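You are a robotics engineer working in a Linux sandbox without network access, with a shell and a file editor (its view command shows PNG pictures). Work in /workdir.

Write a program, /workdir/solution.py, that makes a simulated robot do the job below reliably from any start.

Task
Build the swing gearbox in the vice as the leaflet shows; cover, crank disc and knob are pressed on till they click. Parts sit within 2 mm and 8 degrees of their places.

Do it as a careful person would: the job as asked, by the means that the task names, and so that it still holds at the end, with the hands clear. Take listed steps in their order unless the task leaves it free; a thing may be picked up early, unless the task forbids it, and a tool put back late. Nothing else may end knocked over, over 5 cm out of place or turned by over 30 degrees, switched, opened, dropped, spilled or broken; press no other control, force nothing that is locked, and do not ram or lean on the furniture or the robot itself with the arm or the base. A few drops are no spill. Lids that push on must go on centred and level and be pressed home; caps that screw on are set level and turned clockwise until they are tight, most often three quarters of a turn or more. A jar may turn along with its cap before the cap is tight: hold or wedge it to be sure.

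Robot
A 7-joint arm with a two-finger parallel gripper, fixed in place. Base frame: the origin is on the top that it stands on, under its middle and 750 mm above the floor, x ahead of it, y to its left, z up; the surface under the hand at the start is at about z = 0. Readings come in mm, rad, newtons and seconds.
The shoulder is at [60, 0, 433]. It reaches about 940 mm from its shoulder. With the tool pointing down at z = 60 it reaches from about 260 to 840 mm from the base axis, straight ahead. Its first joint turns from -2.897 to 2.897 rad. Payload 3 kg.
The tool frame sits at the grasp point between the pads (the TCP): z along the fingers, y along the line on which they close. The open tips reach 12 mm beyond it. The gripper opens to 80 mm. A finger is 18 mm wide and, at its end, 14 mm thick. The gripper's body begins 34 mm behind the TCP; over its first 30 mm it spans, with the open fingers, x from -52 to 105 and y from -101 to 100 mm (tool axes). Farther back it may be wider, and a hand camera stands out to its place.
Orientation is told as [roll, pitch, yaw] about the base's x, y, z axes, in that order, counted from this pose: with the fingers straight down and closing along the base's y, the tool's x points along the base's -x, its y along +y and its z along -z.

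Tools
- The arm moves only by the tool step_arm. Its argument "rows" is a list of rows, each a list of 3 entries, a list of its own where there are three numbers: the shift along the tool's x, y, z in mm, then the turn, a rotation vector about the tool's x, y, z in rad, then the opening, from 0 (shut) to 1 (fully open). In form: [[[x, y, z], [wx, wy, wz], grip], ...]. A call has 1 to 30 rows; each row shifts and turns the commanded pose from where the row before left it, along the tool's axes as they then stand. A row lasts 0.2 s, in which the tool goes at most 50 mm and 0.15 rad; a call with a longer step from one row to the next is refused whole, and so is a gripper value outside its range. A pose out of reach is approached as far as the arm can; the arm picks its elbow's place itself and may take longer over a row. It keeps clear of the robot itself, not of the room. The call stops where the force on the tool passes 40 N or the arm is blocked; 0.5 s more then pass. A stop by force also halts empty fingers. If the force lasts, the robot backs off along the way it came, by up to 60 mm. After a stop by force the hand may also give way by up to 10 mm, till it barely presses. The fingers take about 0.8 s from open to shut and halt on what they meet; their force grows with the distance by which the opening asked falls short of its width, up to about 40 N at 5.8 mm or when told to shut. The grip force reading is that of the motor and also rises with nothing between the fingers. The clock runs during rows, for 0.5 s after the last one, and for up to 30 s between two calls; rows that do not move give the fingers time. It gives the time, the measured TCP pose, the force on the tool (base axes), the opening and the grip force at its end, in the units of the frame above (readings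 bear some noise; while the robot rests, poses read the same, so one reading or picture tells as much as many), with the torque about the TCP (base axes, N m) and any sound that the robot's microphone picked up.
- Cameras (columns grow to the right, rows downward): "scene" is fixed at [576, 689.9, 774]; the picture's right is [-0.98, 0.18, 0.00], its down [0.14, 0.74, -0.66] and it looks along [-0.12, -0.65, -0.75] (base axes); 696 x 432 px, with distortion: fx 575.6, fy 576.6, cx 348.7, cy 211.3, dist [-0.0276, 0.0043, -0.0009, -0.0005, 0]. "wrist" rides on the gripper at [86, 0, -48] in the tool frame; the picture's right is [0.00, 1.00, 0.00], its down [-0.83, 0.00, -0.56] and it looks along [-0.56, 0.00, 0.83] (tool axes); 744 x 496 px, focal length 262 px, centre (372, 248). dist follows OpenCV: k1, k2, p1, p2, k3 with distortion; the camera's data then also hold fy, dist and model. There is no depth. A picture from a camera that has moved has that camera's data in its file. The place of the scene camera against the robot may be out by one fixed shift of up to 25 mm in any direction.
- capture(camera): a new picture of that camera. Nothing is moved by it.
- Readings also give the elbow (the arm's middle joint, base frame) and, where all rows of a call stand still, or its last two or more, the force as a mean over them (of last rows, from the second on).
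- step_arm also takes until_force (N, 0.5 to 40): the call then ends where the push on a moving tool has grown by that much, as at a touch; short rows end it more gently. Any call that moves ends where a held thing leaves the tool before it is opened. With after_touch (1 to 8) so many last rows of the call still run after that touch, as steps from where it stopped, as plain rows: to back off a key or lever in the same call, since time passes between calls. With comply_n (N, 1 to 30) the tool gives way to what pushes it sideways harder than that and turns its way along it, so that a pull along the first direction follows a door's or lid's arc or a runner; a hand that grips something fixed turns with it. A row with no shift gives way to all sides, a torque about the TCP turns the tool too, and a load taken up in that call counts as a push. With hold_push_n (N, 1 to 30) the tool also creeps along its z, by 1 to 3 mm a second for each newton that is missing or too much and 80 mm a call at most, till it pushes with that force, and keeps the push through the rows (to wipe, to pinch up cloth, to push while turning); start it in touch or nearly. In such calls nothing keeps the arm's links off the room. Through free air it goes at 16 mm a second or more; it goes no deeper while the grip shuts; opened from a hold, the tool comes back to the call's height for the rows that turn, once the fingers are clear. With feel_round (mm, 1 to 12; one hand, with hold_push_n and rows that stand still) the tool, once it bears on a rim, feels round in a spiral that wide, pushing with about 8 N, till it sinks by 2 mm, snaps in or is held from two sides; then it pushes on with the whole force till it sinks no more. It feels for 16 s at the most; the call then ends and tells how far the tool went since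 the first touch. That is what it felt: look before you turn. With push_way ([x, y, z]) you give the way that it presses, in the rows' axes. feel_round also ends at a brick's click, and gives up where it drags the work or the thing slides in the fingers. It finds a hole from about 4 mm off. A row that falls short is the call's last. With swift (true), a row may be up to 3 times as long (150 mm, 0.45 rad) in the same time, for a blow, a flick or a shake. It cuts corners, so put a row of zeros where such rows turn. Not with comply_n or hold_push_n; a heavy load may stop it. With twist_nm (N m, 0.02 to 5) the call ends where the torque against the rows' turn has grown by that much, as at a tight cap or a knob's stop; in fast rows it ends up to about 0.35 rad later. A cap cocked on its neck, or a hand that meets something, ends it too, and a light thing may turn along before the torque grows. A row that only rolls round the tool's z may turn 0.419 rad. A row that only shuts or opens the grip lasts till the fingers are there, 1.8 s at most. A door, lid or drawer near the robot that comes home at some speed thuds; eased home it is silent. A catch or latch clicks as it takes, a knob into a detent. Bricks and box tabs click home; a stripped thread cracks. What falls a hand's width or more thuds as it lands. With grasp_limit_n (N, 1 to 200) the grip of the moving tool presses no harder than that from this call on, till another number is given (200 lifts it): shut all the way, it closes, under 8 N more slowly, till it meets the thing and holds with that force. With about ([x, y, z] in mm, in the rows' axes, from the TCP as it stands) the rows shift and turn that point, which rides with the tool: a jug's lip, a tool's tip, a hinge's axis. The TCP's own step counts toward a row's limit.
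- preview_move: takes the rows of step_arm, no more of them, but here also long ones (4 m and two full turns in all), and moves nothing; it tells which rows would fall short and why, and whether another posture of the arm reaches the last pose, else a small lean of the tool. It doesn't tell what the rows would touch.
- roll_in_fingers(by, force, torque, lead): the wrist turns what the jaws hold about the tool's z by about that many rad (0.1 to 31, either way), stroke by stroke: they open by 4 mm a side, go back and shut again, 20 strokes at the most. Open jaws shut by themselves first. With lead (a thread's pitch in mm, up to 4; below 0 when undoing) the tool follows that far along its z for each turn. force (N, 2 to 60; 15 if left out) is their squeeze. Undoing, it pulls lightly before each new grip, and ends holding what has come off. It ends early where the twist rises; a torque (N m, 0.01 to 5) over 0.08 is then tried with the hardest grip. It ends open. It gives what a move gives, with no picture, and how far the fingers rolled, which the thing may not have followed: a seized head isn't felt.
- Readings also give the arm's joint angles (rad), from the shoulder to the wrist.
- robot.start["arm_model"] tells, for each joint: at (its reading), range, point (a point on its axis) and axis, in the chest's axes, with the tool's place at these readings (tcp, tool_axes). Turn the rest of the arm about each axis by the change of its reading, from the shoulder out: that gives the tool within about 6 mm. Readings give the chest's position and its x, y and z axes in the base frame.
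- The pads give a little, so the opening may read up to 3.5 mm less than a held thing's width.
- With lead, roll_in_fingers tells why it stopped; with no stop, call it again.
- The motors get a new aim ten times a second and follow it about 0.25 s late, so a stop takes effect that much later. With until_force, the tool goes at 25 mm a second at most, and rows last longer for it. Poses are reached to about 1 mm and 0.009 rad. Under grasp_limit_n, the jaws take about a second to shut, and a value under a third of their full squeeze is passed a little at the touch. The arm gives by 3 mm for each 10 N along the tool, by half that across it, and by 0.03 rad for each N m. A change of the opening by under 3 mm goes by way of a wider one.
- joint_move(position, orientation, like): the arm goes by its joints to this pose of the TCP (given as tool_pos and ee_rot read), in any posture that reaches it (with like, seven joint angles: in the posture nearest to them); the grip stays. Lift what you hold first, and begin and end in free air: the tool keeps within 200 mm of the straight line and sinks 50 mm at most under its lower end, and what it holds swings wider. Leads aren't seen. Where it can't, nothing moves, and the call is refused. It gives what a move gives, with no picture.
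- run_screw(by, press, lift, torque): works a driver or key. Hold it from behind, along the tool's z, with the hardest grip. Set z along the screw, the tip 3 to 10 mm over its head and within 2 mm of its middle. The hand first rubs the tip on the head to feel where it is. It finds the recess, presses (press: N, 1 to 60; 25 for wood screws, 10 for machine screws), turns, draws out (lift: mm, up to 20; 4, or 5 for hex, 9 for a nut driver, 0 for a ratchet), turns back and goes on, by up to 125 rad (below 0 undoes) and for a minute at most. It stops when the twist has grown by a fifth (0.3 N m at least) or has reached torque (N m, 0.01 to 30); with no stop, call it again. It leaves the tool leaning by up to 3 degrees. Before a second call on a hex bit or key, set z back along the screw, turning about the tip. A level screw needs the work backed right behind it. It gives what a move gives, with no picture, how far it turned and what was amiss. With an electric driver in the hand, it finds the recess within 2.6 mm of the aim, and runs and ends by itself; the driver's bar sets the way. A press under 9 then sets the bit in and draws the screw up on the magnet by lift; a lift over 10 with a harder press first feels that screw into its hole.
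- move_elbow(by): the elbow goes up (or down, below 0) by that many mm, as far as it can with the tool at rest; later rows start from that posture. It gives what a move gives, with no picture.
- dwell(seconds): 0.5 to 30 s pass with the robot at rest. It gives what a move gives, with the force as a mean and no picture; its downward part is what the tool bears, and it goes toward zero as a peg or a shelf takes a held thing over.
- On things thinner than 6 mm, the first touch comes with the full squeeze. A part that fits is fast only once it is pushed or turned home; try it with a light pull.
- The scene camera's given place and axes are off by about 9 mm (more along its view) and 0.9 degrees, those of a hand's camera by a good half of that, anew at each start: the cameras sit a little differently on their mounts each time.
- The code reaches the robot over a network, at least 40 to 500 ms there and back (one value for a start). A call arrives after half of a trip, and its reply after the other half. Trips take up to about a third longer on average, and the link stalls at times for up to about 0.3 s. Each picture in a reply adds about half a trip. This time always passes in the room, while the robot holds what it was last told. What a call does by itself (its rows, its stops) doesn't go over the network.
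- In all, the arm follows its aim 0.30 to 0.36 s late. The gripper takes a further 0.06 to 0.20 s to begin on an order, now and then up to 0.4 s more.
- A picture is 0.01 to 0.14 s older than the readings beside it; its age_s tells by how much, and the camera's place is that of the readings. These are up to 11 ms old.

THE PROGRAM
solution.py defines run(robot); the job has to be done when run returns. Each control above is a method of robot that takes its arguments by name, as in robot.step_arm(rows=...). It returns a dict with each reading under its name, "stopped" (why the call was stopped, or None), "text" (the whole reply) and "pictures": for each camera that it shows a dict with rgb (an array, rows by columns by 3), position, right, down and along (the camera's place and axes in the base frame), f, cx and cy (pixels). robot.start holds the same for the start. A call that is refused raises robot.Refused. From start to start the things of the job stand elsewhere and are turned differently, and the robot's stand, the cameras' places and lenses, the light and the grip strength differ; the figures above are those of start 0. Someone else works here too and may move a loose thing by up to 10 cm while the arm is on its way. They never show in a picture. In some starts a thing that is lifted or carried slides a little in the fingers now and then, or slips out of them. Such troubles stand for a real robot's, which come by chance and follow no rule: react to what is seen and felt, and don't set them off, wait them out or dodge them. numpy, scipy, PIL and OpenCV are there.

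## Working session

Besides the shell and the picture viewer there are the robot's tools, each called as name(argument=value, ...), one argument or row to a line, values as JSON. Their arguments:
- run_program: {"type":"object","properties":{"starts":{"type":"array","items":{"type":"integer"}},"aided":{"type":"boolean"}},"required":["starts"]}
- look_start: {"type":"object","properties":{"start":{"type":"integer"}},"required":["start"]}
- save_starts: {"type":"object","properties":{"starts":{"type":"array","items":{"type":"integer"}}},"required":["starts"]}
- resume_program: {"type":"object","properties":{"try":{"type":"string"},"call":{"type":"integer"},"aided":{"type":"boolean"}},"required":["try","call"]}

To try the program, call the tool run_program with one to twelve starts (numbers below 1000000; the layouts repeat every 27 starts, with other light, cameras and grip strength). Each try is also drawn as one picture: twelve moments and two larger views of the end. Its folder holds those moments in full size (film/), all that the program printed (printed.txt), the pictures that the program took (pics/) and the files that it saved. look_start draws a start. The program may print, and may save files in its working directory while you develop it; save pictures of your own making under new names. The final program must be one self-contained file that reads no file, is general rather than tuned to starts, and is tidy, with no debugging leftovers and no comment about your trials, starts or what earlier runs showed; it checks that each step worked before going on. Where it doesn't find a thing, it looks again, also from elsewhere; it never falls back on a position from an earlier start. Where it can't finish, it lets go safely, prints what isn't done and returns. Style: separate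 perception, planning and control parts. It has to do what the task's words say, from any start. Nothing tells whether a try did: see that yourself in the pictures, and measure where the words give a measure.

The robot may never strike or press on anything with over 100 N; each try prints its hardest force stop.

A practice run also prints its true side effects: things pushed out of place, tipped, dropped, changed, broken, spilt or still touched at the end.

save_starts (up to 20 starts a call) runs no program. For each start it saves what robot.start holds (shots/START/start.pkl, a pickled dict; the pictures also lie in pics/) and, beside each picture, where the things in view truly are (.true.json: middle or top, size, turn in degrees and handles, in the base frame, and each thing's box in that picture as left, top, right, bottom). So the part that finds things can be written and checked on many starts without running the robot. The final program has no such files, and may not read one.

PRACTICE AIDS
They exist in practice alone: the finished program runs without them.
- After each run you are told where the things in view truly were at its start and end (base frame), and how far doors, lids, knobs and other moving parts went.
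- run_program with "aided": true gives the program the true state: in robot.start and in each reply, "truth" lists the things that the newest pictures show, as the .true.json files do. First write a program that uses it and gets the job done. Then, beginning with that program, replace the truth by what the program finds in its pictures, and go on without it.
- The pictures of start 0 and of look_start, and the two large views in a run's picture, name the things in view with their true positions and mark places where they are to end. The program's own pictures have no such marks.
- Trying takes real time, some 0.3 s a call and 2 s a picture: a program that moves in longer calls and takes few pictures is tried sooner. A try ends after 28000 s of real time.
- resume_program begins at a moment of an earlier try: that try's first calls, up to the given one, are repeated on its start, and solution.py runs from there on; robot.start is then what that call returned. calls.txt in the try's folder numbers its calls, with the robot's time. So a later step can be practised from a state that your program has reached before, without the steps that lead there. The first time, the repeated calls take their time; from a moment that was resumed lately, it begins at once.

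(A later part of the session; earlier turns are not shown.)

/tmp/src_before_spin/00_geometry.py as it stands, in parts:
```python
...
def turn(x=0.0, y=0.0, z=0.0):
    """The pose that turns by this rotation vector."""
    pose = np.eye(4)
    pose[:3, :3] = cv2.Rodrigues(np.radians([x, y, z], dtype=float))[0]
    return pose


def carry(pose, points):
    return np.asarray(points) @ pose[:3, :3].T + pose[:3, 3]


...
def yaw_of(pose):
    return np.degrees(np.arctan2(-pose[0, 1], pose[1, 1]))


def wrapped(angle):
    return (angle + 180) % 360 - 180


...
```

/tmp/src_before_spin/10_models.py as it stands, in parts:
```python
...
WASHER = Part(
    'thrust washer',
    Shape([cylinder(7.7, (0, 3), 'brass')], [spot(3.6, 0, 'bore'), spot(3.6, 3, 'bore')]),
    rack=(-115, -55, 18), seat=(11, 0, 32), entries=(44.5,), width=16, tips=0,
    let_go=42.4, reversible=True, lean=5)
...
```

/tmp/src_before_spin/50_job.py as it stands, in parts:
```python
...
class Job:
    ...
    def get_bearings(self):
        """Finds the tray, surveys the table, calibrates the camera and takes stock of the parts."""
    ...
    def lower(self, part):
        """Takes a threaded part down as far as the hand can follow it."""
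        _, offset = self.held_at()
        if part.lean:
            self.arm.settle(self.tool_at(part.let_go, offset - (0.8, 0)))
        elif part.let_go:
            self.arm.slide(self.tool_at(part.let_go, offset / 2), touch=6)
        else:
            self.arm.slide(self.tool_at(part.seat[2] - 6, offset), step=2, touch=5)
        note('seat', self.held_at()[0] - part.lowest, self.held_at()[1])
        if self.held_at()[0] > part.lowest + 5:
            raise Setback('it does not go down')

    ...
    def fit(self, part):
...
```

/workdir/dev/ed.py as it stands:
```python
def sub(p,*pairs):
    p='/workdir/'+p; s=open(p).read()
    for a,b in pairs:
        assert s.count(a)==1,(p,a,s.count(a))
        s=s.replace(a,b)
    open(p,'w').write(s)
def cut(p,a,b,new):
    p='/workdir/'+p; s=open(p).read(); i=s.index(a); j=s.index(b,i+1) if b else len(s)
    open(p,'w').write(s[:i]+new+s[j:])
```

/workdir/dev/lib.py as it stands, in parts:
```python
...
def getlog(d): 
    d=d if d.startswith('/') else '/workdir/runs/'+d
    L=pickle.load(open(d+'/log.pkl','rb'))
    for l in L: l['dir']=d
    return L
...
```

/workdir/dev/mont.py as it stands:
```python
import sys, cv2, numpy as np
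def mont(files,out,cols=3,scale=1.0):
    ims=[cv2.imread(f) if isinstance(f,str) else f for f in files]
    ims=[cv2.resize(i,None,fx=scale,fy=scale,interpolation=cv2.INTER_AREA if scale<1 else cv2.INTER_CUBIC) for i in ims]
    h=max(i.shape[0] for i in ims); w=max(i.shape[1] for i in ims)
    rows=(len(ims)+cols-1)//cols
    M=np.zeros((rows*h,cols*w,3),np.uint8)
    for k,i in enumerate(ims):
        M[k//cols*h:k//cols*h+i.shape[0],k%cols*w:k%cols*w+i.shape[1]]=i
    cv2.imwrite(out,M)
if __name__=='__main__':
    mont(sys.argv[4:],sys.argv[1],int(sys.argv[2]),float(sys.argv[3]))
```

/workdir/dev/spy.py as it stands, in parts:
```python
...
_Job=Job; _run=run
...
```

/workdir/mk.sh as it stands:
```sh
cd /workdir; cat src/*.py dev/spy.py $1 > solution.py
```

```bash
cd /workdir && cat > dev/t_yaw.py <<'EOF'
from lib import *
import re
L=getlog('057_start151'); last=None
for l in L:
    t=l['truth']['clutch shaft']
    if t['yaw']!=last: print(l['n'],l['part'],l['tag'],t['yaw'],t['centre'])
    last=t['yaw']
R=[]
for d in sorted(glob.glob('/workdir/runs/05[0134578]*')):
    L=getlog(d); T=open(d+'/notes.txt').read(); n='crank disc'
    A=[l for l in L if l['part']==n and l['tag'].endswith('approach/look')]; B=[l for l in L if l['part']==n and l['tag'].endswith('bring/look')]; C=[l for l in L if l['part']==n and l['tag'].startswith('inspect')]
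    if not C: continue
    a,b,c=A[-1],B[-1],C[-1]; h=c['truth']['gearbox housing']['yaw']
    est=float(re.findall(r'# on seat crank disc \[.*?\] (\S+)',T)[-1])
    R.append((wrapped(a['truth'][n]['yaw']-yaw_of(a['state']['poses'][n])),wrapped(b['truth'][n]['yaw']-h),wrapped(c['truth'][n]['yaw']-h),wrapped(L[-1]['truth'][n]['yaw']-h),est))
    if abs(R[-1][3])>=3: print(os.path.basename(d),np.round(R[-1],1))
R=np.array(R); print(len(R),R.mean(0),R.std(0),'inspect err',np.std(R[:,4]-R[:,2]),abs(R[:,4]-R[:,2]).max())
EOF
./py t_yaw.py; n=$(grep -n 'in the way' runs/057_start158/notes.txt | cut -d: -f1); sed -n "$((n-6)),$((n+5))p" runs/057_start158/notes.txt | cut -c1-150;  grep -B2 -A3 REFUSED runs/057_start150/notes.txt | cut -c1-150
```

```text
1 None get_bearings -45.0 [428.0, -46.0, 42.0]
89 clutch shaft inspect/look_at/look -28.0 [497.0, -122.0, 60.0]
113 worm wheel inspect/look_at/look -29.0 [497.0, -122.0, 60.0]
050_start59 [-0.2 -3.  -3.  -3.  -4.7]
053_start133 [ 0.6 -3.  -4.  -4.  -5.3]
054_start138 [2.5 3.  3.  3.  1.8]
055_start64007 [ 2.  -4.  -4.  -4.  -4.5]
055_start88123 [ 1.4 -3.  -3.  -3.  -4.5]
057_start159 [0.  4.  4.  4.  3.4]
66 [ 0.17  0.05  0.14  0.14 -0.25] [0.91 1.41 1.58 1.58 1.98] inspect err 0.9812121329103262 2.31
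51 93s fetch/grip/set_opening [-68.3 -81.6  34.1] y81 F [ 0. -0.  2.] w 12.3 q3 0.5 
52 95s fetch/stand_up/lift/draw_out/slide [-69.2 -82.7  68.4] y81 F [-0.  0.  0.] w 12.3 q3 0.5 
# free spot 0.00 [  -0. -220.] 45.00
53 98s fetch/stand_up/set_down/go/swing_to/swing_to/jump [  -6.  -152.2   45.6] y64 F [0. 0. 1.] w 11.5 q3 0.3 
54 102s fetch/stand_up/set_down/go/swing_to/swing_to/jump [  -0.2 -219.9   57.6] y45 F [-0.  1.  0.] w 11.8 q3 -0.0 
55 104s fetch/stand_up/set_down/slide [   0.5 -219.3   31.7] y45 F [-0. -0. -0.] w 11.9 q3 -0.0 stopped in row 2: the force on the tool changed by as 
# SETBACK crank gear something is in the way of setting it down
56 106s clear_hand/rise/draw_out/slide [  -0.6 -219.9   67.4] y45 F [-0.  0.  0.] w 11.9 q3 -0.0 
# free spot 0.00 [ -70. -220.] 45.00
57 107s clear_hand/set_down/go/swing_to/jump [ -69.8 -219.8   57.5] y45 F [-0.  0. -0.] w 11.9 q3 -0.0 
58 109s clear_hand/set_down/slide [ -71.  -219.4   31. ] y45 F [ 0. -0.  2.] w 11.9 q3 -0.1 
59 110s clear_hand/set_down/slide [ -71.1 -219.4   30.9] y45 F [-0. -0.  1.] w 11.9 q3 -0.1 stopped in row 2: the force on the tool changed by as much
232 414s bring/lift/draw_out/slide [128.9 -39.9  63.4] y-145 F [-0. -1.  0.] w 15.6 q3 -0.9 
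233 417s bring/go/swing_to/jump [129.4 -39.4 134.7] y-145 F [ 0. -0. -0.] w 15.6 q3 -1.1 
# REFUSED joint_move it found no way there; nothing moved
234 420s bring/go/swing_to/swing_to/jump [152.2 -42.2  97.4] y-131 F [-0.  1. -0.] w 15.6 q3 -0.6 
235 422s bring/go/swing_to/swing_to/jump [ 58.  -20.1 134.1] y-112 F [-0. -0. -0.] w 15.6 q3 -0.0 
236 424s bring/go/swing_to/jump [-12.    0.1 134.4] y-150 F [ 0.  0. -0.] w 15.6 q3 0.0 
```

run_program(
  starts=[160,161,162,163,164,165,166,167,168,169,170,171],
  aided=true,
)

```text
start 160: the program ran to its end; ended at 516 s after 302 calls; force stops 0; side effects: none; picture: runs/058_start160/film.png
truly, at the start (base frame, mm): thrust washer middle [583.0, 286.0, 20.0], turned -135.0 degrees; crank gear middle [586.0, 419.0, 11.0], turned 35.0 degrees; clutch shaft middle [626.0, 244.0, 42.0], turned -135.0 degrees; worm wheel middle [679.0, 276.0, 20.0], turned -135.0 degrees; clutch spring middle [665.0, 205.0, 20.0], turned -135.0 degrees; gearbox cover middle [467.0, 35.0, 21.0], turned -135.0 degrees; crank disc middle [617.0, 109.0, 21.0], turned -22.0 degrees; pull knob middle [530.0, 236.0, 19.0], turned 67.0 degrees
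truly, at the end (base frame, mm): clutch shaft middle [550.0, 175.0, 60.0], turned -135.0 degrees; gearbox cover middle [541.0, 166.0, 67.0], turned -135.0 degrees; crank disc middle [533.0, 158.0, 76.0], turned -136.0 degrees; pull knob middle [550.0, 175.0, 90.0], turned 12.0 degrees; gearbox housing middle [535.0, 160.0, 35.0], turned -135.0 degrees; gearbox tray middle [541.0, 166.0, 11.0], turned -135.0 degrees; gearbox leaflet middle [717.0, -72.0, 133.0], turned -137.0 degrees
The gearbox is built.

start 161: the program ran to its end; ended at 427 s after 252 calls; force stops 0; side effects: none; picture: runs/058_start161/film.png
truly, at the start (base frame, mm): thrust washer middle [385.0, -88.0, 20.0], turned -45.0 degrees; crank gear middle [537.0, 10.0, 26.0], turned 43.0 degrees; clutch shaft middle [428.0, -46.0, 42.0], turned -45.0 degrees; worm wheel middle [396.0, 7.0, 20.0], turned -45.0 degrees; clutch spring middle [467.0, -7.0, 20.0], turned -45.0 degrees; gearbox cover middle [636.0, -205.0, 21.0], turned -45.0 degrees; crank disc middle [338.0, -148.0, 8.0], turned 161.0 degrees; pull knob middle [559.0, -284.0, 19.0], turned -176.0 degrees; gearbox leaflet middle [752.0, 27.0, 133.0], turned -38.0 degrees; gearbox housing middle [511.0, -136.0, 35.0], turned -45.0 degrees; gearbox tray middle [506.0, -131.0, 11.0], turned -45.0 degrees
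truly, at the end (base frame, mm): clutch shaft middle [497.0, -122.0, 60.0], turned -44.0 degrees; gearbox cover middle [506.0, -131.0, 67.0], turned -45.0 degrees; crank disc middle [513.0, -139.0, 76.0], turned -43.0 degrees; pull knob middle [497.0, -122.0, 90.0], turned -171.0 degrees; gearbox housing middle [511.0, -136.0, 35.0], turned -45.0 degrees; gearbox tray middle [506.0, -131.0, 11.0], turned -45.0 degrees; gearbox leaflet middle [752.0, 27.0, 133.0], turned -38.0 degrees
The gearbox is built.

start 162: the program ran to its end; ended at 331 s after 222 calls; force stops 0; side effects: none; picture: runs/058_start162/film.png
truly, at the start (base frame, mm): thrust washer middle [583.0, 286.0, 20.0], turned -135.0 degrees; crank gear middle [351.0, 190.0, 21.0], turned -141.0 degrees; clutch shaft middle [626.0, 244.0, 42.0], turned -135.0 degrees; worm wheel middle [679.0, 276.0, 20.0], turned -135.0 degrees; clutch spring middle [665.0, 205.0, 20.0], turned -135.0 degrees; gearbox cover middle [467.0, 35.0, 21.0], turned -135.0 degrees; crank disc middle [631.0, 165.0, 16.0], turned -175.0 degrees; pull knob middle [521.0, 326.0, 11.0], turned -154.0 degrees; gearbox leaflet middle [657.0, -90.0, 133.0], turned -127.0 degrees; gearbox housing middle [535.0, 160.0, 35.0], turned -135.0 degrees; gearbox tray middle [541.0, 166.0, 11.0], turned -135.0 degrees; blue work shorts middle [272.0, -209.0, 29.0], its own corners (two of the hem, then the upper outer ends) [[216.0, -217.0, 2.0], [291.0, -278.0, 1.0], [291.0, -285.0, 35.0], [211.0, -271.0, 1.0]], the middle of its top edge [343.0, -264.0, 55.0], 24% lying open
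truly, at the end (base frame, mm): gearbox cover middle [541.0, 166.0, 67.0], turned -135.0 degrees; crank disc middle [533.0, 158.0, 76.0], turned -134.0 degrees; pull knob middle [550.0, 175.0, 90.0], turned -124.0 degrees; gearbox housing middle [535.0, 160.0, 35.0], turned -135.0 degrees; gearbox tray middle [541.0, 166.0, 11.0], turned -135.0 degrees; gearbox leaflet middle [657.0, -90.0, 133.0], turned -127.0 degrees
The gearbox is built.

start 163: the program ran to its end; ended at 471 s after 284 calls; force stops 0; side effects: none; picture: runs/058_start163/film.png
truly, at the start (base frame, mm): thrust washer middle [385.0, 160.0, 20.0], turned 0.0 degrees; crank gear middle [579.0, 79.0, 21.0], turned 89.0 degrees; clutch shaft middle [385.0, 220.0, 42.0], turned 0.0 degrees; worm wheel middle [325.0, 235.0, 20.0], turned 0.0 degrees; clutch spring middle [385.0, 275.0, 20.0], turned 0.0 degrees; gearbox cover middle [645.0, 255.0, 21.0], turned 0.0 degrees; crank disc middle [708.0, 265.0, 19.0], turned -140.0 degrees; pull knob middle [700.0, 160.0, 19.0], turned 167.0 degrees; gearbox housing middle [508.0, 215.0, 35.0], turned 0.0 degrees; gearbox tray middle [500.0, 215.0, 11.0], turned 0.0 degrees; gearbox leaflet middle [598.0, 478.0, 133.0], turned 1.0 degrees
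truly, at the end (base frame, mm): clutch shaft middle [487.0, 215.0, 60.0], turned 0.0 degrees; gearbox cover middle [500.0, 215.0, 67.0], turned 0.0 degrees; crank disc middle [511.0, 215.0, 76.0], turned -3.0 degrees; pull knob middle [487.0, 215.0, 90.0], turned 97.0 degrees; gearbox housing middle [508.0, 215.0, 35.0], turned 0.0 degrees; gearbox tray middle [500.0, 215.0, 11.0], turned 0.0 degrees; gearbox leaflet middle [598.0, 478.0, 133.0], turned 1.0 degrees
The gearbox is built.

start 164: the program ran to its end; ended at 567 s after 293 calls; force stops 0; side effects: none; picture: runs/058_start164/film.png
truly, at the start (base frame, mm): thrust washer middle [583.0, 286.0, 20.0], turned -135.0 degrees; crank gear middle [658.0, 382.0, 27.0], turned 56.0 degrees; clutch shaft middle [626.0, 244.0, 42.0], turned -135.0 degrees; worm wheel middle [679.0, 276.0, 20.0], turned -135.0 degrees; clutch spring middle [665.0, 205.0, 20.0], turned -135.0 degrees; gearbox cover middle [467.0, 35.0, 21.0], turned -135.0 degrees; crank disc middle [332.0, 17.0, 8.0], turned 170.0 degrees; pull knob middle [562.0, 109.0, 19.0], turned -127.0 degrees; gearbox housing middle [535.0, 160.0, 35.0], turned -135.0 degrees; gearbox tray middle [541.0, 166.0, 11.0], turned -135.0 degrees; gearbox leaflet middle [698.0, -90.0, 133.0], turned -135.0 degrees
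truly, at the end (base frame, mm): clutch shaft middle [550.0, 174.0, 60.0], turned -135.0 degrees; gearbox cover middle [540.0, 165.0, 67.0], turned -135.0 degrees; crank disc middle [533.0, 157.0, 76.0], turned -136.0 degrees; pull knob middle [550.0, 174.0, 90.0], turned -67.0 degrees; gearbox housing middle [535.0, 160.0, 35.0], turned -135.0 degrees; gearbox tray middle [541.0, 166.0, 11.0], turned -135.0 degrees; gearbox leaflet middle [698.0, -90.0, 133.0], turned -135.0 degrees
The gearbox is built.

start 165: the program ran to its end; ended at 455 s after 264 calls; force stops 0; side effects: none; picture: runs/058_start165/film.png
truly, at the start (base frame, mm): thrust washer middle [548.0, 251.0, 20.0], turned -135.0 degrees; crank gear middle [733.0, 182.0, 21.0], turned -93.0 degrees; clutch shaft middle [590.0, 209.0, 42.0], turned -135.0 degrees; worm wheel middle [643.0, 240.0, 20.0], turned -135.0 degrees; clutch spring middle [629.0, 170.0, 20.0], turned -135.0 degrees; gearbox cover middle [431.0, 0.0, 21.0], turned -135.0 degrees; crank disc middle [423.0, 211.0, 8.0], turned 119.0 degrees; pull knob middle [627.0, 97.0, 11.0], turned 161.0 degrees; gearbox leaflet middle [699.0, -66.0, 133.0], turned -139.0 degrees; blue work shorts middle [237.0, -244.0, 29.0], its own corners (two of the hem, then the upper outer ends) [[180.0, -252.0, 2.0], [256.0, -313.0, 1.0], [256.0, -321.0, 35.0], [176.0, -306.0, 1.0]], the middle of its top edge [308.0, -299.0, 55.0], 24% lying open; gearbox housing middle [500.0, 125.0, 35.0], turned -135.0 degrees; gearbox tray middle [506.0, 131.0, 11.0], turned -135.0 degrees
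truly, at the end (base frame, mm): gearbox cover middle [504.0, 129.0, 67.0], turned -135.0 degrees; crank disc middle [496.0, 121.0, 76.0], turned -134.0 degrees; pull knob middle [513.0, 139.0, 90.0], turned 66.0 degrees; gearbox housing middle [498.0, 123.0, 35.0], turned -135.0 degrees; gearbox tray middle [505.0, 131.0, 11.0], turned -135.0 degrees; gearbox leaflet middle [699.0, -66.0, 133.0], turned -139.0 degrees
The gearbox is built.

start 166: the program ran to its end; ended at 425 s after 241 calls; force stops 0; side effects: none; picture: runs/058_start166/film.png
truly, at the start (base frame, mm): thrust washer middle [385.0, 160.0, 20.0], turned 0.0 degrees; crank gear middle [620.0, 335.0, 26.0], turned 33.0 degrees; clutch shaft middle [385.0, 220.0, 42.0], turned 0.0 degrees; worm wheel middle [325.0, 235.0, 20.0], turned 0.0 degrees; clutch spring middle [385.0, 275.0, 20.0], turned 0.0 degrees; gearbox cover middle [645.0, 255.0, 21.0], turned 0.0 degrees; crank disc middle [709.0, 305.0, 21.0], turned -68.0 degrees; pull knob middle [679.0, 100.0, 11.0], turned 131.0 degrees; gearbox housing middle [508.0, 215.0, 35.0], turned 0.0 degrees
truly, at the end (base frame, mm): clutch shaft middle [487.0, 215.0, 60.0], turned 1.0 degrees; gearbox cover middle [500.0, 215.0, 67.0], turned 0.0 degrees; crank disc middle [511.0, 215.0, 76.0], turned 2.0 degrees; pull knob middle [487.0, 215.0, 90.0], turned 131.0 degrees; gearbox housing middle [508.0, 215.0, 35.0], turned 0.0 degrees; gearbox tray middle [500.0, 215.0, 11.0], turned 0.0 degrees; gearbox leaflet middle [558.0, 502.0, 133.0], turned -8.0 degrees
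The gearbox is built.

start 167: the program ran to its end; ended at 453 s after 273 calls; force stops 0; side effects: none; picture: runs/058_start167/film.png
truly, at the start (base frame, mm): thrust washer middle [583.0, 286.0, 20.0], turned -135.0 degrees; crank gear middle [445.0, 238.0, 21.0], turned -170.0 degrees; clutch shaft middle [626.0, 244.0, 42.0], turned -135.0 degrees; worm wheel middle [679.0, 276.0, 20.0], turned -135.0 degrees; clutch spring middle [665.0, 205.0, 20.0], turned -135.0 degrees; gearbox cover middle [467.0, 35.0, 21.0], turned -135.0 degrees; crank disc middle [667.0, 100.0, 6.0], turned 50.0 degrees; pull knob middle [532.0, 332.0, 11.0], turned -47.0 degrees; gearbox housing middle [535.0, 160.0, 35.0], turned -135.0 degrees; gearbox tray middle [541.0, 166.0, 11.0], turned -135.0 degrees
truly, at the end (base frame, mm): clutch shaft middle [549.0, 175.0, 60.0], turned -135.0 degrees; gearbox cover middle [540.0, 165.0, 67.0], turned -135.0 degrees; crank disc middle [532.0, 158.0, 76.0], turned -139.0 degrees; pull knob middle [549.0, 175.0, 90.0], turned -46.0 degrees; gearbox housing middle [534.0, 159.0, 35.0], turned -135.0 degrees; gearbox tray middle [541.0, 166.0, 11.0], turned -135.0 degrees; gearbox leaflet middle [723.0, -85.0, 133.0], turned -134.0 degrees
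The gearbox is built.

start 168: the program ran to its end; ended at 456 s after 239 calls; force stops 0; side effects: none; picture: runs/058_start168/film.png
truly, at the start (base frame, mm): thrust washer middle [335.0, 210.0, 20.0], turned 0.0 degrees; crank gear middle [283.0, 346.0, 31.0], turned -36.0 degrees; clutch shaft middle [335.0, 270.0, 42.0], turned 0.0 degrees; worm wheel middle [275.0, 285.0, 20.0], turned 0.0 degrees; clutch spring middle [335.0, 325.0, 20.0], turned 0.0 degrees; gearbox cover middle [595.0, 305.0, 21.0], turned 0.0 degrees; crank disc middle [720.0, 193.0, 8.0], turned -112.0 degrees; pull knob middle [536.0, 414.0, 11.0], turned -45.0 degrees; gearbox housing middle [458.0, 265.0, 35.0], turned 0.0 degrees; gearbox tray middle [450.0, 265.0, 11.0], turned 0.0 degrees
truly, at the end (base frame, mm): clutch shaft middle [437.0, 264.0, 60.0], turned 0.0 degrees; gearbox cover middle [450.0, 265.0, 67.0], turned 0.0 degrees; crank disc middle [461.0, 265.0, 76.0], turned 1.0 degrees; pull knob middle [437.0, 264.0, 90.0], turned -45.0 degrees; gearbox housing middle [458.0, 265.0, 35.0], turned 0.0 degrees; gearbox tray middle [450.0, 265.0, 11.0], turned 0.0 degrees; gearbox leaflet middle [385.0, 565.0, 133.0], turned -5.0 degrees
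The gearbox is built.

start 169: the program ran to its end; ended at 703 s after 364 calls; force stops 0; side effects: none; picture: runs/058_start169/film.png
truly, at the start (base frame, mm): thrust washer middle [385.0, 160.0, 20.0], turned 0.0 degrees; crank gear middle [251.0, 107.0, 21.0], turned 140.0 degrees; clutch shaft middle [385.0, 220.0, 42.0], turned 0.0 degrees; worm wheel middle [325.0, 235.0, 20.0], turned 0.0 degrees; clutch spring middle [385.0, 275.0, 20.0], turned 0.0 degrees; gearbox cover middle [645.0, 255.0, 21.0], turned 0.0 degrees; crank disc middle [772.0, 181.0, 8.0], turned -84.0 degrees; pull knob middle [493.0, 374.0, 11.0], turned 54.0 degrees; gearbox leaflet middle [505.0, 517.0, 133.0], turned -3.0 degrees; gearbox housing middle [508.0, 215.0, 35.0], turned 0.0 degrees; gearbox tray middle [500.0, 215.0, 11.0], turned 0.0 degrees
truly, at the end (base frame, mm): clutch shaft middle [487.0, 215.0, 60.0], turned 0.0 degrees; gearbox cover middle [500.0, 215.0, 67.0], turned 0.0 degrees; crank disc middle [511.0, 215.0, 76.0], turned -2.0 degrees; pull knob middle [487.0, 215.0, 90.0], turned 39.0 degrees; gearbox housing middle [508.0, 215.0, 35.0], turned 0.0 degrees; gearbox tray middle [500.0, 215.0, 11.0], turned 0.0 degrees; gearbox leaflet middle [505.0, 517.0, 133.0], turned -3.0 degrees
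worm wheel: the held thing left the tool.
pull knob: it is no longer where it was.
The gearbox is built.

start 170: the program ran to its end; ended at 597 s after 313 calls; force stops 0; side effects: none; picture: runs/058_start170/film.png
truly, at the start (base frame, mm): thrust washer middle [565.0, -210.0, 20.0], turned -180.0 degrees; crank gear middle [516.0, -393.0, 21.0], turned 81.0 degrees; clutch shaft middle [565.0, -270.0, 42.0], turned -180.0 degrees; worm wheel middle [625.0, -285.0, 20.0], turned -180.0 degrees; clutch spring middle [565.0, -325.0, 20.0], turned 180.0 degrees; gearbox cover middle [305.0, -305.0, 21.0], turned 180.0 degrees; crank disc middle [387.0, -182.0, 18.0], turned -96.0 degrees; pull knob middle [354.0, -252.0, 19.0], turned 100.0 degrees; gearbox housing middle [442.0, -265.0, 35.0], turned 180.0 degrees; gearbox tray middle [450.0, -265.0, 11.0], turned 180.0 degrees
truly, at the end (base frame, mm): gearbox cover middle [450.0, -265.0, 67.0], turned -180.0 degrees; crank disc middle [439.0, -265.0, 76.0], turned -178.0 degrees; pull knob middle [463.0, -265.0, 90.0], turned -127.0 degrees; gearbox housing middle [442.0, -265.0, 35.0], turned 180.0 degrees; gearbox tray middle [450.0, -265.0, 11.0], turned -180.0 degrees; gearbox leaflet middle [418.0, -549.0, 133.0], turned -174.0 degrees
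The gearbox is built.

start 171: the program ran to its end; ended at 540 s after 328 calls; force stops 0; side effects: none; picture: runs/058_start171/film.png
truly, at the start (base frame, mm): thrust washer middle [583.0, 286.0, 20.0], turned -135.0 degrees; crank gear middle [739.0, 262.0, 33.0], turned 162.0 degrees; clutch shaft middle [626.0, 244.0, 42.0], turned -135.0 degrees; worm wheel middle [679.0, 276.0, 20.0], turned -135.0 degrees; clutch spring middle [665.0, 205.0, 20.0], turned -135.0 degrees; gearbox cover middle [467.0, 35.0, 21.0], turned -135.0 degrees; crank disc middle [648.0, 117.0, 13.0], turned -162.0 degrees; pull knob middle [519.0, 317.0, 11.0], turned 176.0 degrees; gearbox leaflet middle [681.0, -84.0, 133.0], turned -130.0 degrees; gearbox housing middle [535.0, 160.0, 35.0], turned -135.0 degrees; gearbox tray middle [541.0, 166.0, 11.0], turned -135.0 degrees; blue work shorts middle [272.0, -209.0, 29.0], its own corners (two of the hem, then the upper outer ends) [[216.0, -217.0, 2.0], [291.0, -278.0, 1.0], [291.0, -285.0, 35.0], [211.0, -271.0, 1.0]], the middle of its top edge [343.0, -264.0, 55.0], 24% lying open
truly, at the end (base frame, mm): gearbox cover middle [541.0, 166.0, 67.0], turned -135.0 degrees; crank disc middle [533.0, 158.0, 76.0], turned -138.0 degrees; pull knob middle [550.0, 176.0, 90.0], turned 178.0 degrees; gearbox housing middle [535.0, 160.0, 35.0], turned -135.0 degrees; gearbox tray middle [541.0, 166.0, 11.0], turned -135.0 degrees; gearbox leaflet middle [681.0, -84.0, 133.0], turned -130.0 degrees
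crank disc: the held thing left the tool.
The gearbox is built.
```

```bash
cd /workdir && ./py t_sum.py 058
```

```text
058_start160 n 8 xy 1.1 z 0.0..1.2 tilt 0 yaw 1 | thr 0 insp -0.2 pre 0.3 0.9 blue 0.90 snaps 3 F 11 ARM 99
058_start161 n 8 xy 1.5 z 0.0..1.2 tilt 0 yaw 2 | thr 0 insp -0.3 pre 1.5 0.9 blue 0.90 snaps 3 F 3 ARM 99
058_start162 n 8 xy 1.4 z 0.0..1.2 tilt 0 yaw 1 | thr 0 insp -0.6 pre 1.8 0.4 blue 0.89 snaps 3 F 4 ARM 99
058_start163 n 8 xy 1.2 z 0.0..1.2 tilt 0 yaw 3 | thr 0 insp -1.1 pre 0.5 0.5 blue 0.90 snaps 3 F 5 ARM 99
058_start164 n 8 xy 1.2 z 0.0..1.2 tilt 0 yaw 1 | thr 0 insp -0.2 pre 0.8 0.7 blue 0.83 snaps 3 F 4 ARM 99
058_start165 n 8 xy 1.0 z 0.0..1.2 tilt 0 yaw 1 | thr 0 insp -0.3 pre 1.8 0.4 blue 0.83 snaps 3 F 2 ARM 99
058_start166 n 8 xy 0.2 z 0.0..1.2 tilt 0 yaw 2 | thr 0 insp -0.7 pre 1.7 0.6 blue 0.89 snaps 3 F 5 ARM 99
058_start167 n 8 xy 1.4 z 0.0..1.2 tilt 0 yaw 4 | thr 0 insp -0.4 pre 2.0 1.0 blue 0.90 snaps 3 F 3 ARM 99
058_start168 n 8 xy 1.2 z 0.0..1.2 tilt 0 yaw 1 | thr 0 insp -0.2 pre 1.5 1.1 blue 0.89 snaps 3 F 6 ARM 99
058_start169 n 8 xy 1.6 z 0.0..1.2 tilt 0 yaw 2 | thr 0 insp 0.1 pre -8.7 1.1 blue 0.89 snaps 3 F 12 ARM 99
      # SETBACK worm wheel the held thing left the tool
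      # SETBACK pull knob it is no longer where it was
058_start170 n 8 xy 0.2 z 0.0..1.2 tilt 0 yaw 2 | thr 0 insp -0.2 pre 1.3 0.6 blue 0.87 snaps 3 F 12 ARM 99
058_start171 n 8 xy 1.0 z 0.0..1.2 tilt 0 yaw 3 | thr 0 insp -0.7 pre 0.8 0.8 blue 0.89 snaps 3 F 12 ARM 99
      # SETBACK crank disc the held thing left the tool
```

```bash
cd /workdir && cat > dev/t_vmove.py <<'EOF'
from lib import *
for d in sorted(g for a in sys.argv[1:] for g in glob.glob('/workdir/runs/'+a+'*')):
    L=[l for l in getlog(d) if 'gearbox housing' in l['truth']]; h0=L[0]['truth']['gearbox housing']; last=h0['centre']; out=[]
    for l in L:
        c=l['truth']['gearbox housing']['centre']
        if c!=last: out.append('%s %s %s'%((l['part'] or '- -').split()[1],l['tag'].split('/')[0],carry(turn(z=-h0['yaw']),np.subtract(c,last))[:2].round(1)))
        last=c
    if norm(np.subtract(last,h0['centre']))>1.5: print(os.path.basename(d),h0['yaw'],*out)
EOF
./py t_vmove.py 053 054 055 057 058; grep -m1 -A22 'bring/look' runs/058_start165/notes.txt | cut -c1-130 | grep -v -E 'blue|look'
```

```text
053_start129 -135.0 washer inspect [ 2.8 -0. ]
057_start150 -135.0 washer inspect [ 2.8 -0. ]
057_start155 -135.0 washer inspect [ 1.4 -0. ] cover inspect [ 0.7 -0.7]
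058_start165 -135.0 washer inspect [ 1.4 -0. ] cover inspect [ 1.4 -0. ]
# vice 1.00 [-0.17 -0.4   0.  ] 0.44
27 60s thread/slide [ 9.3 -0.2 62.7] y-90 F [ 1. -0.  0.] w 14.9 q3 0.0 
28 61s thread/settle/jump [10.2  0.5 59.4] y-90 F [ 1. -1.  1.] w 14.9 q3 0.0 
29 62s thread/jump [10.2  0.3 54.1] y-90 F [ 0. -0.  0.] w 14.9 q3 0.0 
# thread -0.04 [0.34 0.19] [ 0.5 -0.4  0.3]
30 63s lower/settle/jump [ 9.4 -0.3 54.9] y-90 F [-0. -1.  0.] w 14.9 q3 0.0 
# seat -0.14 [-0.51 -0.37]
31 65s let_go/set_opening [ 9.7  0.1 54.9] y-90 F [ 0. -0.  0.] w 19.7 q3 0.0 
32 66s jump [ 7.6 -0.5 58. ] y-90 F [ 1. -1.  0.] w 19.7 q3 0.0 
33 68s retreat/draw_out/slide [ 4.7 -0.  93.4] y-90 F [-0. -0. -1.] w 19.7 q3 0.0 
# vice 0.79 [ 2.07 -0.07  0.  ] 2.07
# inspect 2.83
# on seat thrust washer [ 0.38  0.37 -0.28] 0.00 0.00
```

```bash
cd /workdir && cat > dev/t_wshift.py <<'EOF'
"""vice shift (x) seen across the washer's release; args: runs"""
from lib import *
import re
R=[]
for d in sorted(g for a in sys.argv[1:] for g in glob.glob('/workdir/runs/'+a+'*')):
    T=open(d+'/notes.txt').read(); i=T.index('lower/settle'); num=lambda m: float(m.split()[0])
    L=[l for l in getlog(d) if 'gearbox housing' in l['truth']]; h=L[0]['truth']['gearbox housing']
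    c=[l for l in L if l['tag'].startswith('inspect')][0]['truth']['gearbox housing']['centre']
    R.append((num(re.search(r'# seat \S+ \[(.*?)\]',T[i:])[1]),num(re.search(r'# vice \S+ \[(.*?)\]',T[i:])[1]),carry(turn(z=-h['yaw']),np.subtract(c,h['centre']))[0],h['yaw']))
R=np.array(R)
for y in np.unique(abs(R[:,3])): S=R[abs(R[:,3])==y]; print('yaw',y,len(S),'offset, seen, true: mean',S.mean(0)[:3],'min',S.min(0)[:3],'max',S.max(0)[:3])
EOF
./py t_wshift.py 053 054 055 057 058
cat > /tmp/a.py <<'EOF'
from ed import *
sub('src/50_job.py', ('offset - (0.8, 0)))','offset / 2 - (1.3, 0)))'))
EOF
./py /tmp/a.py
cat > dev/x_washer.py <<'EOF'


def build(job):
    job.get_bearings(); job.fit(WASHER)
_Job.build=build; _Job.withdraw=lambda job: None
EOF
sh mk.sh dev/x_washer.py
```

```text
yaw 0.0 29 offset, seen, true: mean [-0.61  0.12  0.  ] min [-1.39 -0.29  0.  ] max [0.09 0.5  0.  ]
yaw 45.0 7 offset, seen, true: mean [-0.59  0.06  0.  ] min [-1.11 -0.25  0.  ] max [0.   0.26 0.  ]
yaw 135.0 21 offset, seen, true: mean [-0.63  1.13  0.94] min [-1.17 -0.05  0.  ] max [-0.08  3.14  2.83]
yaw 180.0 3 offset, seen, true: mean [-0.97  0.6   0.67] min [-1.3  -0.32  0.  ] max [-0.38  1.25  1.  ]
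```

run_program(
  starts=[129,150,155,165,116,167,151,153],
  aided=true,
)

```text
start 129: the program ran to its end; ended at 69 s after 39 calls; force stops 0; side effects: none; picture: runs/059_start129/film.png
truly, at the start (base frame, mm): thrust washer middle [548.0, 251.0, 20.0], turned -135.0 degrees; crank gear middle [549.0, 37.0, 34.0], turned 9.0 degrees; clutch shaft middle [590.0, 208.0, 42.0], turned -135.0 degrees; worm wheel middle [644.0, 240.0, 20.0], turned -135.0 degrees; clutch spring middle [629.0, 170.0, 20.0], turned -135.0 degrees; gearbox cover middle [431.0, 0.0, 21.0], turned -135.0 degrees; crank disc middle [672.0, 83.0, 8.0], turned 158.0 degrees; pull knob middle [261.0, 56.0, 11.0], turned -173.0 degrees; gearbox housing middle [500.0, 125.0, 35.0], turned -135.0 degrees; gearbox tray middle [506.0, 131.0, 11.0], turned -135.0 degrees
truly, at the end (base frame, mm): thrust washer middle [497.0, 122.0, 34.0], turned -157.0 degrees; crank gear middle [549.0, 37.0, 34.0], turned 9.0 degrees; clutch shaft middle [590.0, 208.0, 42.0], turned -135.0 degrees; worm wheel middle [644.0, 240.0, 20.0], turned -135.0 degrees; clutch spring middle [629.0, 170.0, 20.0], turned -135.0 degrees; gearbox cover middle [431.0, 0.0, 21.0], turned -135.0 degrees; crank disc middle [672.0, 83.0, 8.0], turned 158.0 degrees; pull knob middle [261.0, 56.0, 11.0], turned -173.0 degrees; gearbox housing middle [500.0, 124.0, 35.0], turned -135.0 degrees; gearbox tray middle [506.0, 131.0, 11.0], turned -135.0 degrees; gearbox leaflet middle [674.0, -109.0, 133.0], turned -133.0 degrees
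Not fitted: crank gear, clutch shaft, worm wheel, clutch spring, gearbox cover, crank disc, pull knob.

start 150: the program ran to its end; ended at 77 s after 38 calls; force stops 0; side effects: none; picture: runs/059_start150/film.png
truly, at the start (base frame, mm): thrust washer middle [513.0, 216.0, 20.0], turned -135.0 degrees; crank gear middle [556.0, 66.0, 31.0], turned -103.0 degrees; clutch shaft middle [555.0, 173.0, 42.0], turned -135.0 degrees; worm wheel middle [608.0, 205.0, 20.0], turned -135.0 degrees; clutch spring middle [594.0, 134.0, 20.0], turned -135.0 degrees; gearbox cover middle [396.0, -35.0, 21.0], turned -135.0 degrees; crank disc middle [652.0, 174.0, 16.0], turned -112.0 degrees; pull knob middle [349.0, 31.0, 19.0], turned 136.0 degrees; gearbox housing middle [465.0, 90.0, 35.0], turned -135.0 degrees; gearbox tray middle [470.0, 95.0, 11.0], turned -135.0 degrees; gearbox leaflet middle [695.0, -117.0, 133.0], turned -136.0 degrees
truly, at the end (base frame, mm): thrust washer middle [461.0, 87.0, 34.0], turned -139.0 degrees; crank gear middle [556.0, 66.0, 31.0], turned -103.0 degrees; clutch shaft middle [555.0, 173.0, 42.0], turned -135.0 degrees; worm wheel middle [608.0, 205.0, 20.0], turned -135.0 degrees; clutch spring middle [594.0, 134.0, 20.0], turned -135.0 degrees; gearbox cover middle [396.0, -35.0, 21.0], turned -135.0 degrees; crank disc middle [652.0, 174.0, 16.0], turned -112.0 degrees; pull knob middle [349.0, 31.0, 19.0], turned 136.0 degrees; gearbox housing middle [464.0, 89.0, 35.0], turned -135.0 degrees; gearbox tray middle [470.0, 95.0, 11.0], turned -135.0 degrees; gearbox leaflet middle [695.0, -117.0, 133.0], turned -136.0 degrees
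Not fitted: crank gear, clutch shaft, worm wheel, clutch spring, gearbox cover, crank disc, pull knob.

start 155: the program ran to its end; ended at 71 s after 37 calls; force stops 0; side effects: none; picture: runs/059_start155/film.png
truly, at the start (base frame, mm): thrust washer middle [477.0, 180.0, 20.0], turned -135.0 degrees; crank gear middle [600.0, 1.0, 21.0], turned 144.0 degrees; clutch shaft middle [520.0, 138.0, 42.0], turned -135.0 degrees; worm wheel middle [573.0, 170.0, 20.0], turned -135.0 degrees; clutch spring middle [559.0, 99.0, 20.0], turned -135.0 degrees; gearbox cover middle [361.0, -71.0, 21.0], turned -135.0 degrees; crank disc middle [450.0, -26.0, 16.0], turned 177.0 degrees; pull knob middle [491.0, -4.0, 19.0], turned 17.0 degrees; gearbox housing middle [429.0, 54.0, 35.0], turned -135.0 degrees; gearbox tray middle [435.0, 60.0, 11.0], turned -135.0 degrees; gearbox leaflet middle [652.0, -156.0, 133.0], turned -133.0 degrees
truly, at the end (base frame, mm): thrust washer middle [426.0, 51.0, 34.0], turned -136.0 degrees; crank gear middle [600.0, 1.0, 21.0], turned 144.0 degrees; clutch shaft middle [520.0, 138.0, 42.0], turned -135.0 degrees; worm wheel middle [573.0, 170.0, 20.0], turned -135.0 degrees; clutch spring middle [559.0, 99.0, 20.0], turned -135.0 degrees; gearbox cover middle [361.0, -71.0, 21.0], turned -135.0 degrees; crank disc middle [450.0, -26.0, 16.0], turned 177.0 degrees; pull knob middle [491.0, -4.0, 19.0], turned 17.0 degrees; gearbox housing middle [428.0, 53.0, 35.0], turned -135.0 degrees; gearbox tray middle [435.0, 60.0, 11.0], turned -135.0 degrees; gearbox leaflet middle [652.0, -156.0, 133.0], turned -133.0 degrees
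Not fitted: crank gear, clutch shaft, worm wheel, clutch spring, gearbox cover, crank disc, pull knob.

start 165: the program ran to its end; ended at 72 s after 39 calls; force stops 0; side effects: none; picture: runs/059_start165/film.png
truly, at the start (base frame, mm): thrust washer middle [548.0, 251.0, 20.0], turned -135.0 degrees; crank gear middle [733.0, 182.0, 21.0], turned -93.0 degrees; clutch shaft middle [590.0, 209.0, 42.0], turned -135.0 degrees; worm wheel middle [643.0, 240.0, 20.0], turned -135.0 degrees; clutch spring middle [629.0, 170.0, 20.0], turned -135.0 degrees; gearbox cover middle [431.0, 0.0, 21.0], turned -135.0 degrees; crank disc middle [423.0, 211.0, 8.0], turned 119.0 degrees; pull knob middle [627.0, 97.0, 11.0], turned 161.0 degrees; gearbox leaflet middle [699.0, -66.0, 133.0], turned -139.0 degrees; blue work shorts middle [237.0, -244.0, 29.0], its own corners (two of the hem, then the upper outer ends) [[180.0, -252.0, 2.0], [256.0, -313.0, 1.0], [256.0, -321.0, 35.0], [176.0, -306.0, 1.0]], the middle of its top edge [308.0, -299.0, 55.0], 24% lying open; gearbox housing middle [500.0, 125.0, 35.0], turned -135.0 degrees; gearbox tray middle [506.0, 131.0, 11.0], turned -135.0 degrees
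truly, at the end (base frame, mm): thrust washer middle [497.0, 122.0, 34.0], turned -154.0 degrees; crank gear middle [733.0, 182.0, 21.0], turned -93.0 degrees; clutch shaft middle [590.0, 209.0, 42.0], turned -135.0 degrees; worm wheel middle [643.0, 240.0, 20.0], turned -135.0 degrees; clutch spring middle [629.0, 170.0, 20.0], turned -135.0 degrees; gearbox cover middle [431.0, 0.0, 21.0], turned -135.0 degrees; crank disc middle [423.0, 211.0, 8.0], turned 119.0 degrees; pull knob middle [627.0, 97.0, 11.0], turned 161.0 degrees; gearbox housing middle [499.0, 124.0, 35.0], turned -135.0 degrees; gearbox tray middle [506.0, 131.0, 11.0], turned -135.0 degrees; gearbox leaflet middle [699.0, -66.0, 133.0], turned -139.0 degrees
Not fitted: crank gear, clutch shaft, worm wheel, clutch spring, gearbox cover, crank disc, pull knob.

start 116: the program ran to its end; ended at 68 s after 39 calls; force stops 0; side effects: none; picture: runs/059_start116/film.png
truly, at the start (base frame, mm): thrust washer middle [565.0, -210.0, 20.0], turned -180.0 degrees; crank gear middle [516.0, -393.0, 21.0], turned 81.0 degrees; clutch shaft middle [565.0, -270.0, 42.0], turned -180.0 degrees; worm wheel middle [625.0, -285.0, 20.0], turned -180.0 degrees; clutch spring middle [565.0, -325.0, 20.0], turned 180.0 degrees; gearbox cover middle [305.0, -305.0, 21.0], turned 180.0 degrees; crank disc middle [387.0, -182.0, 18.0], turned -96.0 degrees; pull knob middle [354.0, -252.0, 19.0], turned 100.0 degrees; gearbox housing middle [442.0, -265.0, 35.0], turned 180.0 degrees; gearbox tray middle [450.0, -265.0, 11.0], turned 180.0 degrees
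truly, at the end (base frame, mm): thrust washer middle [438.0, -265.0, 34.0], turned -177.0 degrees; crank gear middle [516.0, -393.0, 21.0], turned 81.0 degrees; clutch shaft middle [565.0, -270.0, 42.0], turned -180.0 degrees; worm wheel middle [625.0, -285.0, 20.0], turned -180.0 degrees; clutch spring middle [565.0, -325.0, 20.0], turned 180.0 degrees; gearbox cover middle [305.0, -305.0, 21.0], turned -180.0 degrees; crank disc middle [387.0, -182.0, 18.0], turned -96.0 degrees; pull knob middle [354.0, -252.0, 19.0], turned 100.0 degrees; gearbox housing middle [441.0, -265.0, 35.0], turned -180.0 degrees; gearbox tray middle [450.0, -265.0, 11.0], turned -180.0 degrees; gearbox leaflet middle [418.0, -549.0, 133.0], turned -174.0 degrees
Not fitted: crank gear, clutch shaft, worm wheel, clutch spring, gearbox cover, crank disc, pull knob.

start 167: the program ran to its end; ended at 64 s after 39 calls; force stops 0; side effects: none; picture: runs/059_start167/film.png
truly, at the start (base frame, mm): thrust washer middle [583.0, 286.0, 20.0], turned -135.0 degrees; crank gear middle [445.0, 238.0, 21.0], turned -170.0 degrees; clutch shaft middle [626.0, 244.0, 42.0], turned -135.0 degrees; worm wheel middle [679.0, 276.0, 20.0], turned -135.0 degrees; clutch spring middle [665.0, 205.0, 20.0], turned -135.0 degrees; gearbox cover middle [467.0, 35.0, 21.0], turned -135.0 degrees; crank disc middle [667.0, 100.0, 6.0], turned 50.0 degrees; pull knob middle [532.0, 332.0, 11.0], turned -47.0 degrees; gearbox housing middle [535.0, 160.0, 35.0], turned -135.0 degrees; gearbox tray middle [541.0, 166.0, 11.0], turned -135.0 degrees
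truly, at the end (base frame, mm): thrust washer middle [532.0, 157.0, 34.0], turned -113.0 degrees; crank gear middle [445.0, 238.0, 21.0], turned -170.0 degrees; clutch shaft middle [626.0, 244.0, 42.0], turned -135.0 degrees; worm wheel middle [679.0, 276.0, 20.0], turned -135.0 degrees; clutch spring middle [665.0, 205.0, 20.0], turned -135.0 degrees; gearbox cover middle [467.0, 35.0, 21.0], turned -135.0 degrees; crank disc middle [667.0, 100.0, 6.0], turned 50.0 degrees; pull knob middle [532.0, 332.0, 11.0], turned -47.0 degrees; gearbox housing middle [534.0, 159.0, 35.0], turned -135.0 degrees; gearbox tray middle [541.0, 166.0, 11.0], turned -135.0 degrees; gearbox leaflet middle [723.0, -85.0, 133.0], turned -134.0 degrees
Not fitted: crank gear, clutch shaft, worm wheel, clutch spring, gearbox cover, crank disc, pull knob.

start 151: the program ran to its end; ended at 71 s after 39 calls; force stops 0; side effects: none; picture: runs/059_start151/film.png
truly, at the start (base frame, mm): thrust washer middle [385.0, -88.0, 20.0], turned -45.0 degrees; crank gear middle [555.0, 6.0, 21.0], turned -19.0 degrees; clutch shaft middle [428.0, -46.0, 42.0], turned -45.0 degrees; worm wheel middle [396.0, 7.0, 20.0], turned -45.0 degrees; clutch spring middle [467.0, -7.0, 20.0], turned -45.0 degrees; gearbox cover middle [636.0, -205.0, 21.0], turned -45.0 degrees; crank disc middle [504.0, -254.0, 19.0], turned -57.0 degrees; pull knob middle [436.0, -158.0, 19.0], turned 10.0 degrees; gearbox leaflet middle [729.0, 63.0, 133.0], turned -42.0 degrees; gearbox housing middle [511.0, -136.0, 35.0], turned -45.0 degrees; gearbox tray middle [506.0, -131.0, 11.0], turned -45.0 degrees
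truly, at the end (base frame, mm): thrust washer middle [514.0, -139.0, 34.0], turned -42.0 degrees; crank gear middle [555.0, 6.0, 21.0], turned -19.0 degrees; clutch shaft middle [428.0, -46.0, 42.0], turned -45.0 degrees; worm wheel middle [396.0, 7.0, 20.0], turned -45.0 degrees; clutch spring middle [467.0, -7.0, 20.0], turned -45.0 degrees; gearbox cover middle [636.0, -205.0, 21.0], turned -45.0 degrees; crank disc middle [504.0, -254.0, 19.0], turned -57.0 degrees; pull knob middle [436.0, -158.0, 19.0], turned 10.0 degrees; gearbox housing middle [511.0, -136.0, 35.0], turned -45.0 degrees; gearbox tray middle [506.0, -131.0, 11.0], turned -45.0 degrees; gearbox leaflet middle [729.0, 63.0, 133.0], turned -42.0 degrees
Not fitted: crank gear, clutch shaft, worm wheel, clutch spring, gearbox cover, crank disc, pull knob.

start 153: the program ran to its end; ended at 87 s after 38 calls; force stops 0; side effects: none; picture: runs/059_start153/film.png
truly, at the start (base frame, mm): thrust washer middle [335.0, 210.0, 20.0], turned 0.0 degrees; crank gear middle [430.0, 386.0, 26.0], turned -172.0 degrees; clutch shaft middle [335.0, 270.0, 42.0], turned 0.0 degrees; worm wheel middle [275.0, 285.0, 20.0], turned 0.0 degrees; clutch spring middle [335.0, 325.0, 20.0], turned 0.0 degrees; gearbox cover middle [595.0, 305.0, 21.0], turned 0.0 degrees; crank disc middle [665.0, 322.0, 21.0], turned -177.0 degrees; pull knob middle [388.0, 203.0, 19.0], turned -116.0 degrees; gearbox housing middle [458.0, 265.0, 35.0], turned 0.0 degrees; gearbox tray middle [450.0, 265.0, 11.0], turned 0.0 degrees
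truly, at the end (base frame, mm): thrust washer middle [461.0, 265.0, 34.0], turned -1.0 degrees; crank gear middle [430.0, 386.0, 26.0], turned -172.0 degrees; clutch shaft middle [335.0, 270.0, 42.0], turned 0.0 degrees; worm wheel middle [275.0, 285.0, 20.0], turned 0.0 degrees; clutch spring middle [335.0, 325.0, 20.0], turned 0.0 degrees; gearbox cover middle [595.0, 305.0, 21.0], turned 0.0 degrees; crank disc middle [665.0, 322.0, 21.0], turned -177.0 degrees; pull knob middle [388.0, 203.0, 19.0], turned -116.0 degrees; gearbox housing middle [458.0, 265.0, 35.0], turned 0.0 degrees; gearbox tray middle [450.0, 265.0, 11.0], turned 0.0 degrees; gearbox leaflet middle [508.0, 567.0, 133.0], turned -4.0 degrees
Not fitted: crank gear, clutch shaft, worm wheel, clutch spring, gearbox cover, crank disc, pull knob.
```

```bash
cd /workdir && ./py t_wshift.py 059; grep -h -E 'lower/settle|let_go' runs/059*/notes.txt | cut -c1-100
```

```text
yaw 0.0 1 offset, seen, true: mean [-1.1   0.01  0.  ] min [-1.1   0.01  0.  ] max [-1.1   0.01  0.  ]
yaw 45.0 1 offset, seen, true: mean [-0.99  0.03  0.  ] min [-0.99  0.03  0.  ] max [-0.99  0.03  0.  ]
yaw 135.0 5 offset, seen, true: mean [-0.75  1.02  1.27] min [-1.33  0.9   0.71] max [-0.43  1.19  1.41]
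yaw 180.0 1 offset, seen, true: mean [-0.85  1.45  1.  ] min [-0.85  1.45  1.  ] max [-0.85  1.45  1.  ]
30 57s lower/settle/jump [ 9.1  0.1 54.3] y90 F [-0. -1.  1.] w 15.0 q3 -0.0 
31 58s lower/settle/jump [ 9.1  0.1 54.4] y90 F [-1.  0.  0.] w 15.0 q3 -0.0 
32 59s let_go/set_opening [ 8.3  0.9 54.3] y90 F [ 0. -0. -1.] w 19.9 q3 -0.0 
30 58s lower/settle/jump [ 9.6  0.1 54.2] y90 F [-3. -0. -0.] w 13.6 q3 -0.0 
31 58s lower/settle/jump [ 9.5  0.2 54.3] y90 F [-3. -0. -1.] w 13.6 q3 -0.0 
32 60s let_go/set_opening [ 8.5 -0.4 54.3] y90 F [0. 0. 0.] w 17.8 q3 -0.0 
30 66s lower/settle/jump [ 8.6 -0.4 54.3] y-90 F [ 0. -2. -0.] w 15.1 q3 -0.1 
31 68s let_go/set_opening [ 8.3 -0.5 54.4] y-90 F [ 0.  1. -0.] w 19.8 q3 -0.1 
30 58s lower/settle/jump [ 9.1 -0.2 55.1] y90 F [ 1. -1.  1.] w 14.6 q3 -0.0 
31 60s lower/settle/jump [ 9.  -0.1 55.2] y90 F [ 1. -1.  1.] w 14.6 q3 -0.0 
32 61s let_go/set_opening [ 8.5 -0.6 54.9] y90 F [-1. -0. -0.] w 19.0 q3 -0.0 
30 73s lower/settle/jump [ 8.8  0.3 55.2] y90 F [ 1.  1. -0.] w 14.4 q3 -0.0 
31 75s let_go/set_opening [ 8.4  0.3 54.7] y90 F [-2. -0.  2.] w 18.5 q3 -0.0 
29 60s lower/settle/jump [ 9.5  0.  53.5] y90 F [-1. -3. -1.] w 14.6 q3 -0.2 
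30 62s let_go/set_opening [ 8.3 -0.6 54.6] y90 F [-1.  0.  0.] w 19.1 q3 -0.2 
31 62s lower/settle/jump [ 9.   0.7 54.3] y-90 F [-2. -1.  0.] w 14.1 q3 -0.0 
32 64s let_go/set_opening [ 8.9  0.7 54.4] y-90 F [-0.  0.  0.] w 19.5 q3 -0.0 
31 54s lower/settle/jump [ 9.2  0.5 54.9] y90 F [-1. -1.  1.] w 13.9 q3 -0.0 
32 56s let_go/set_opening [ 8.4 -0.1 55.1] y90 F [-0. -0.  1.] w 19.0 q3 -0.0 
```

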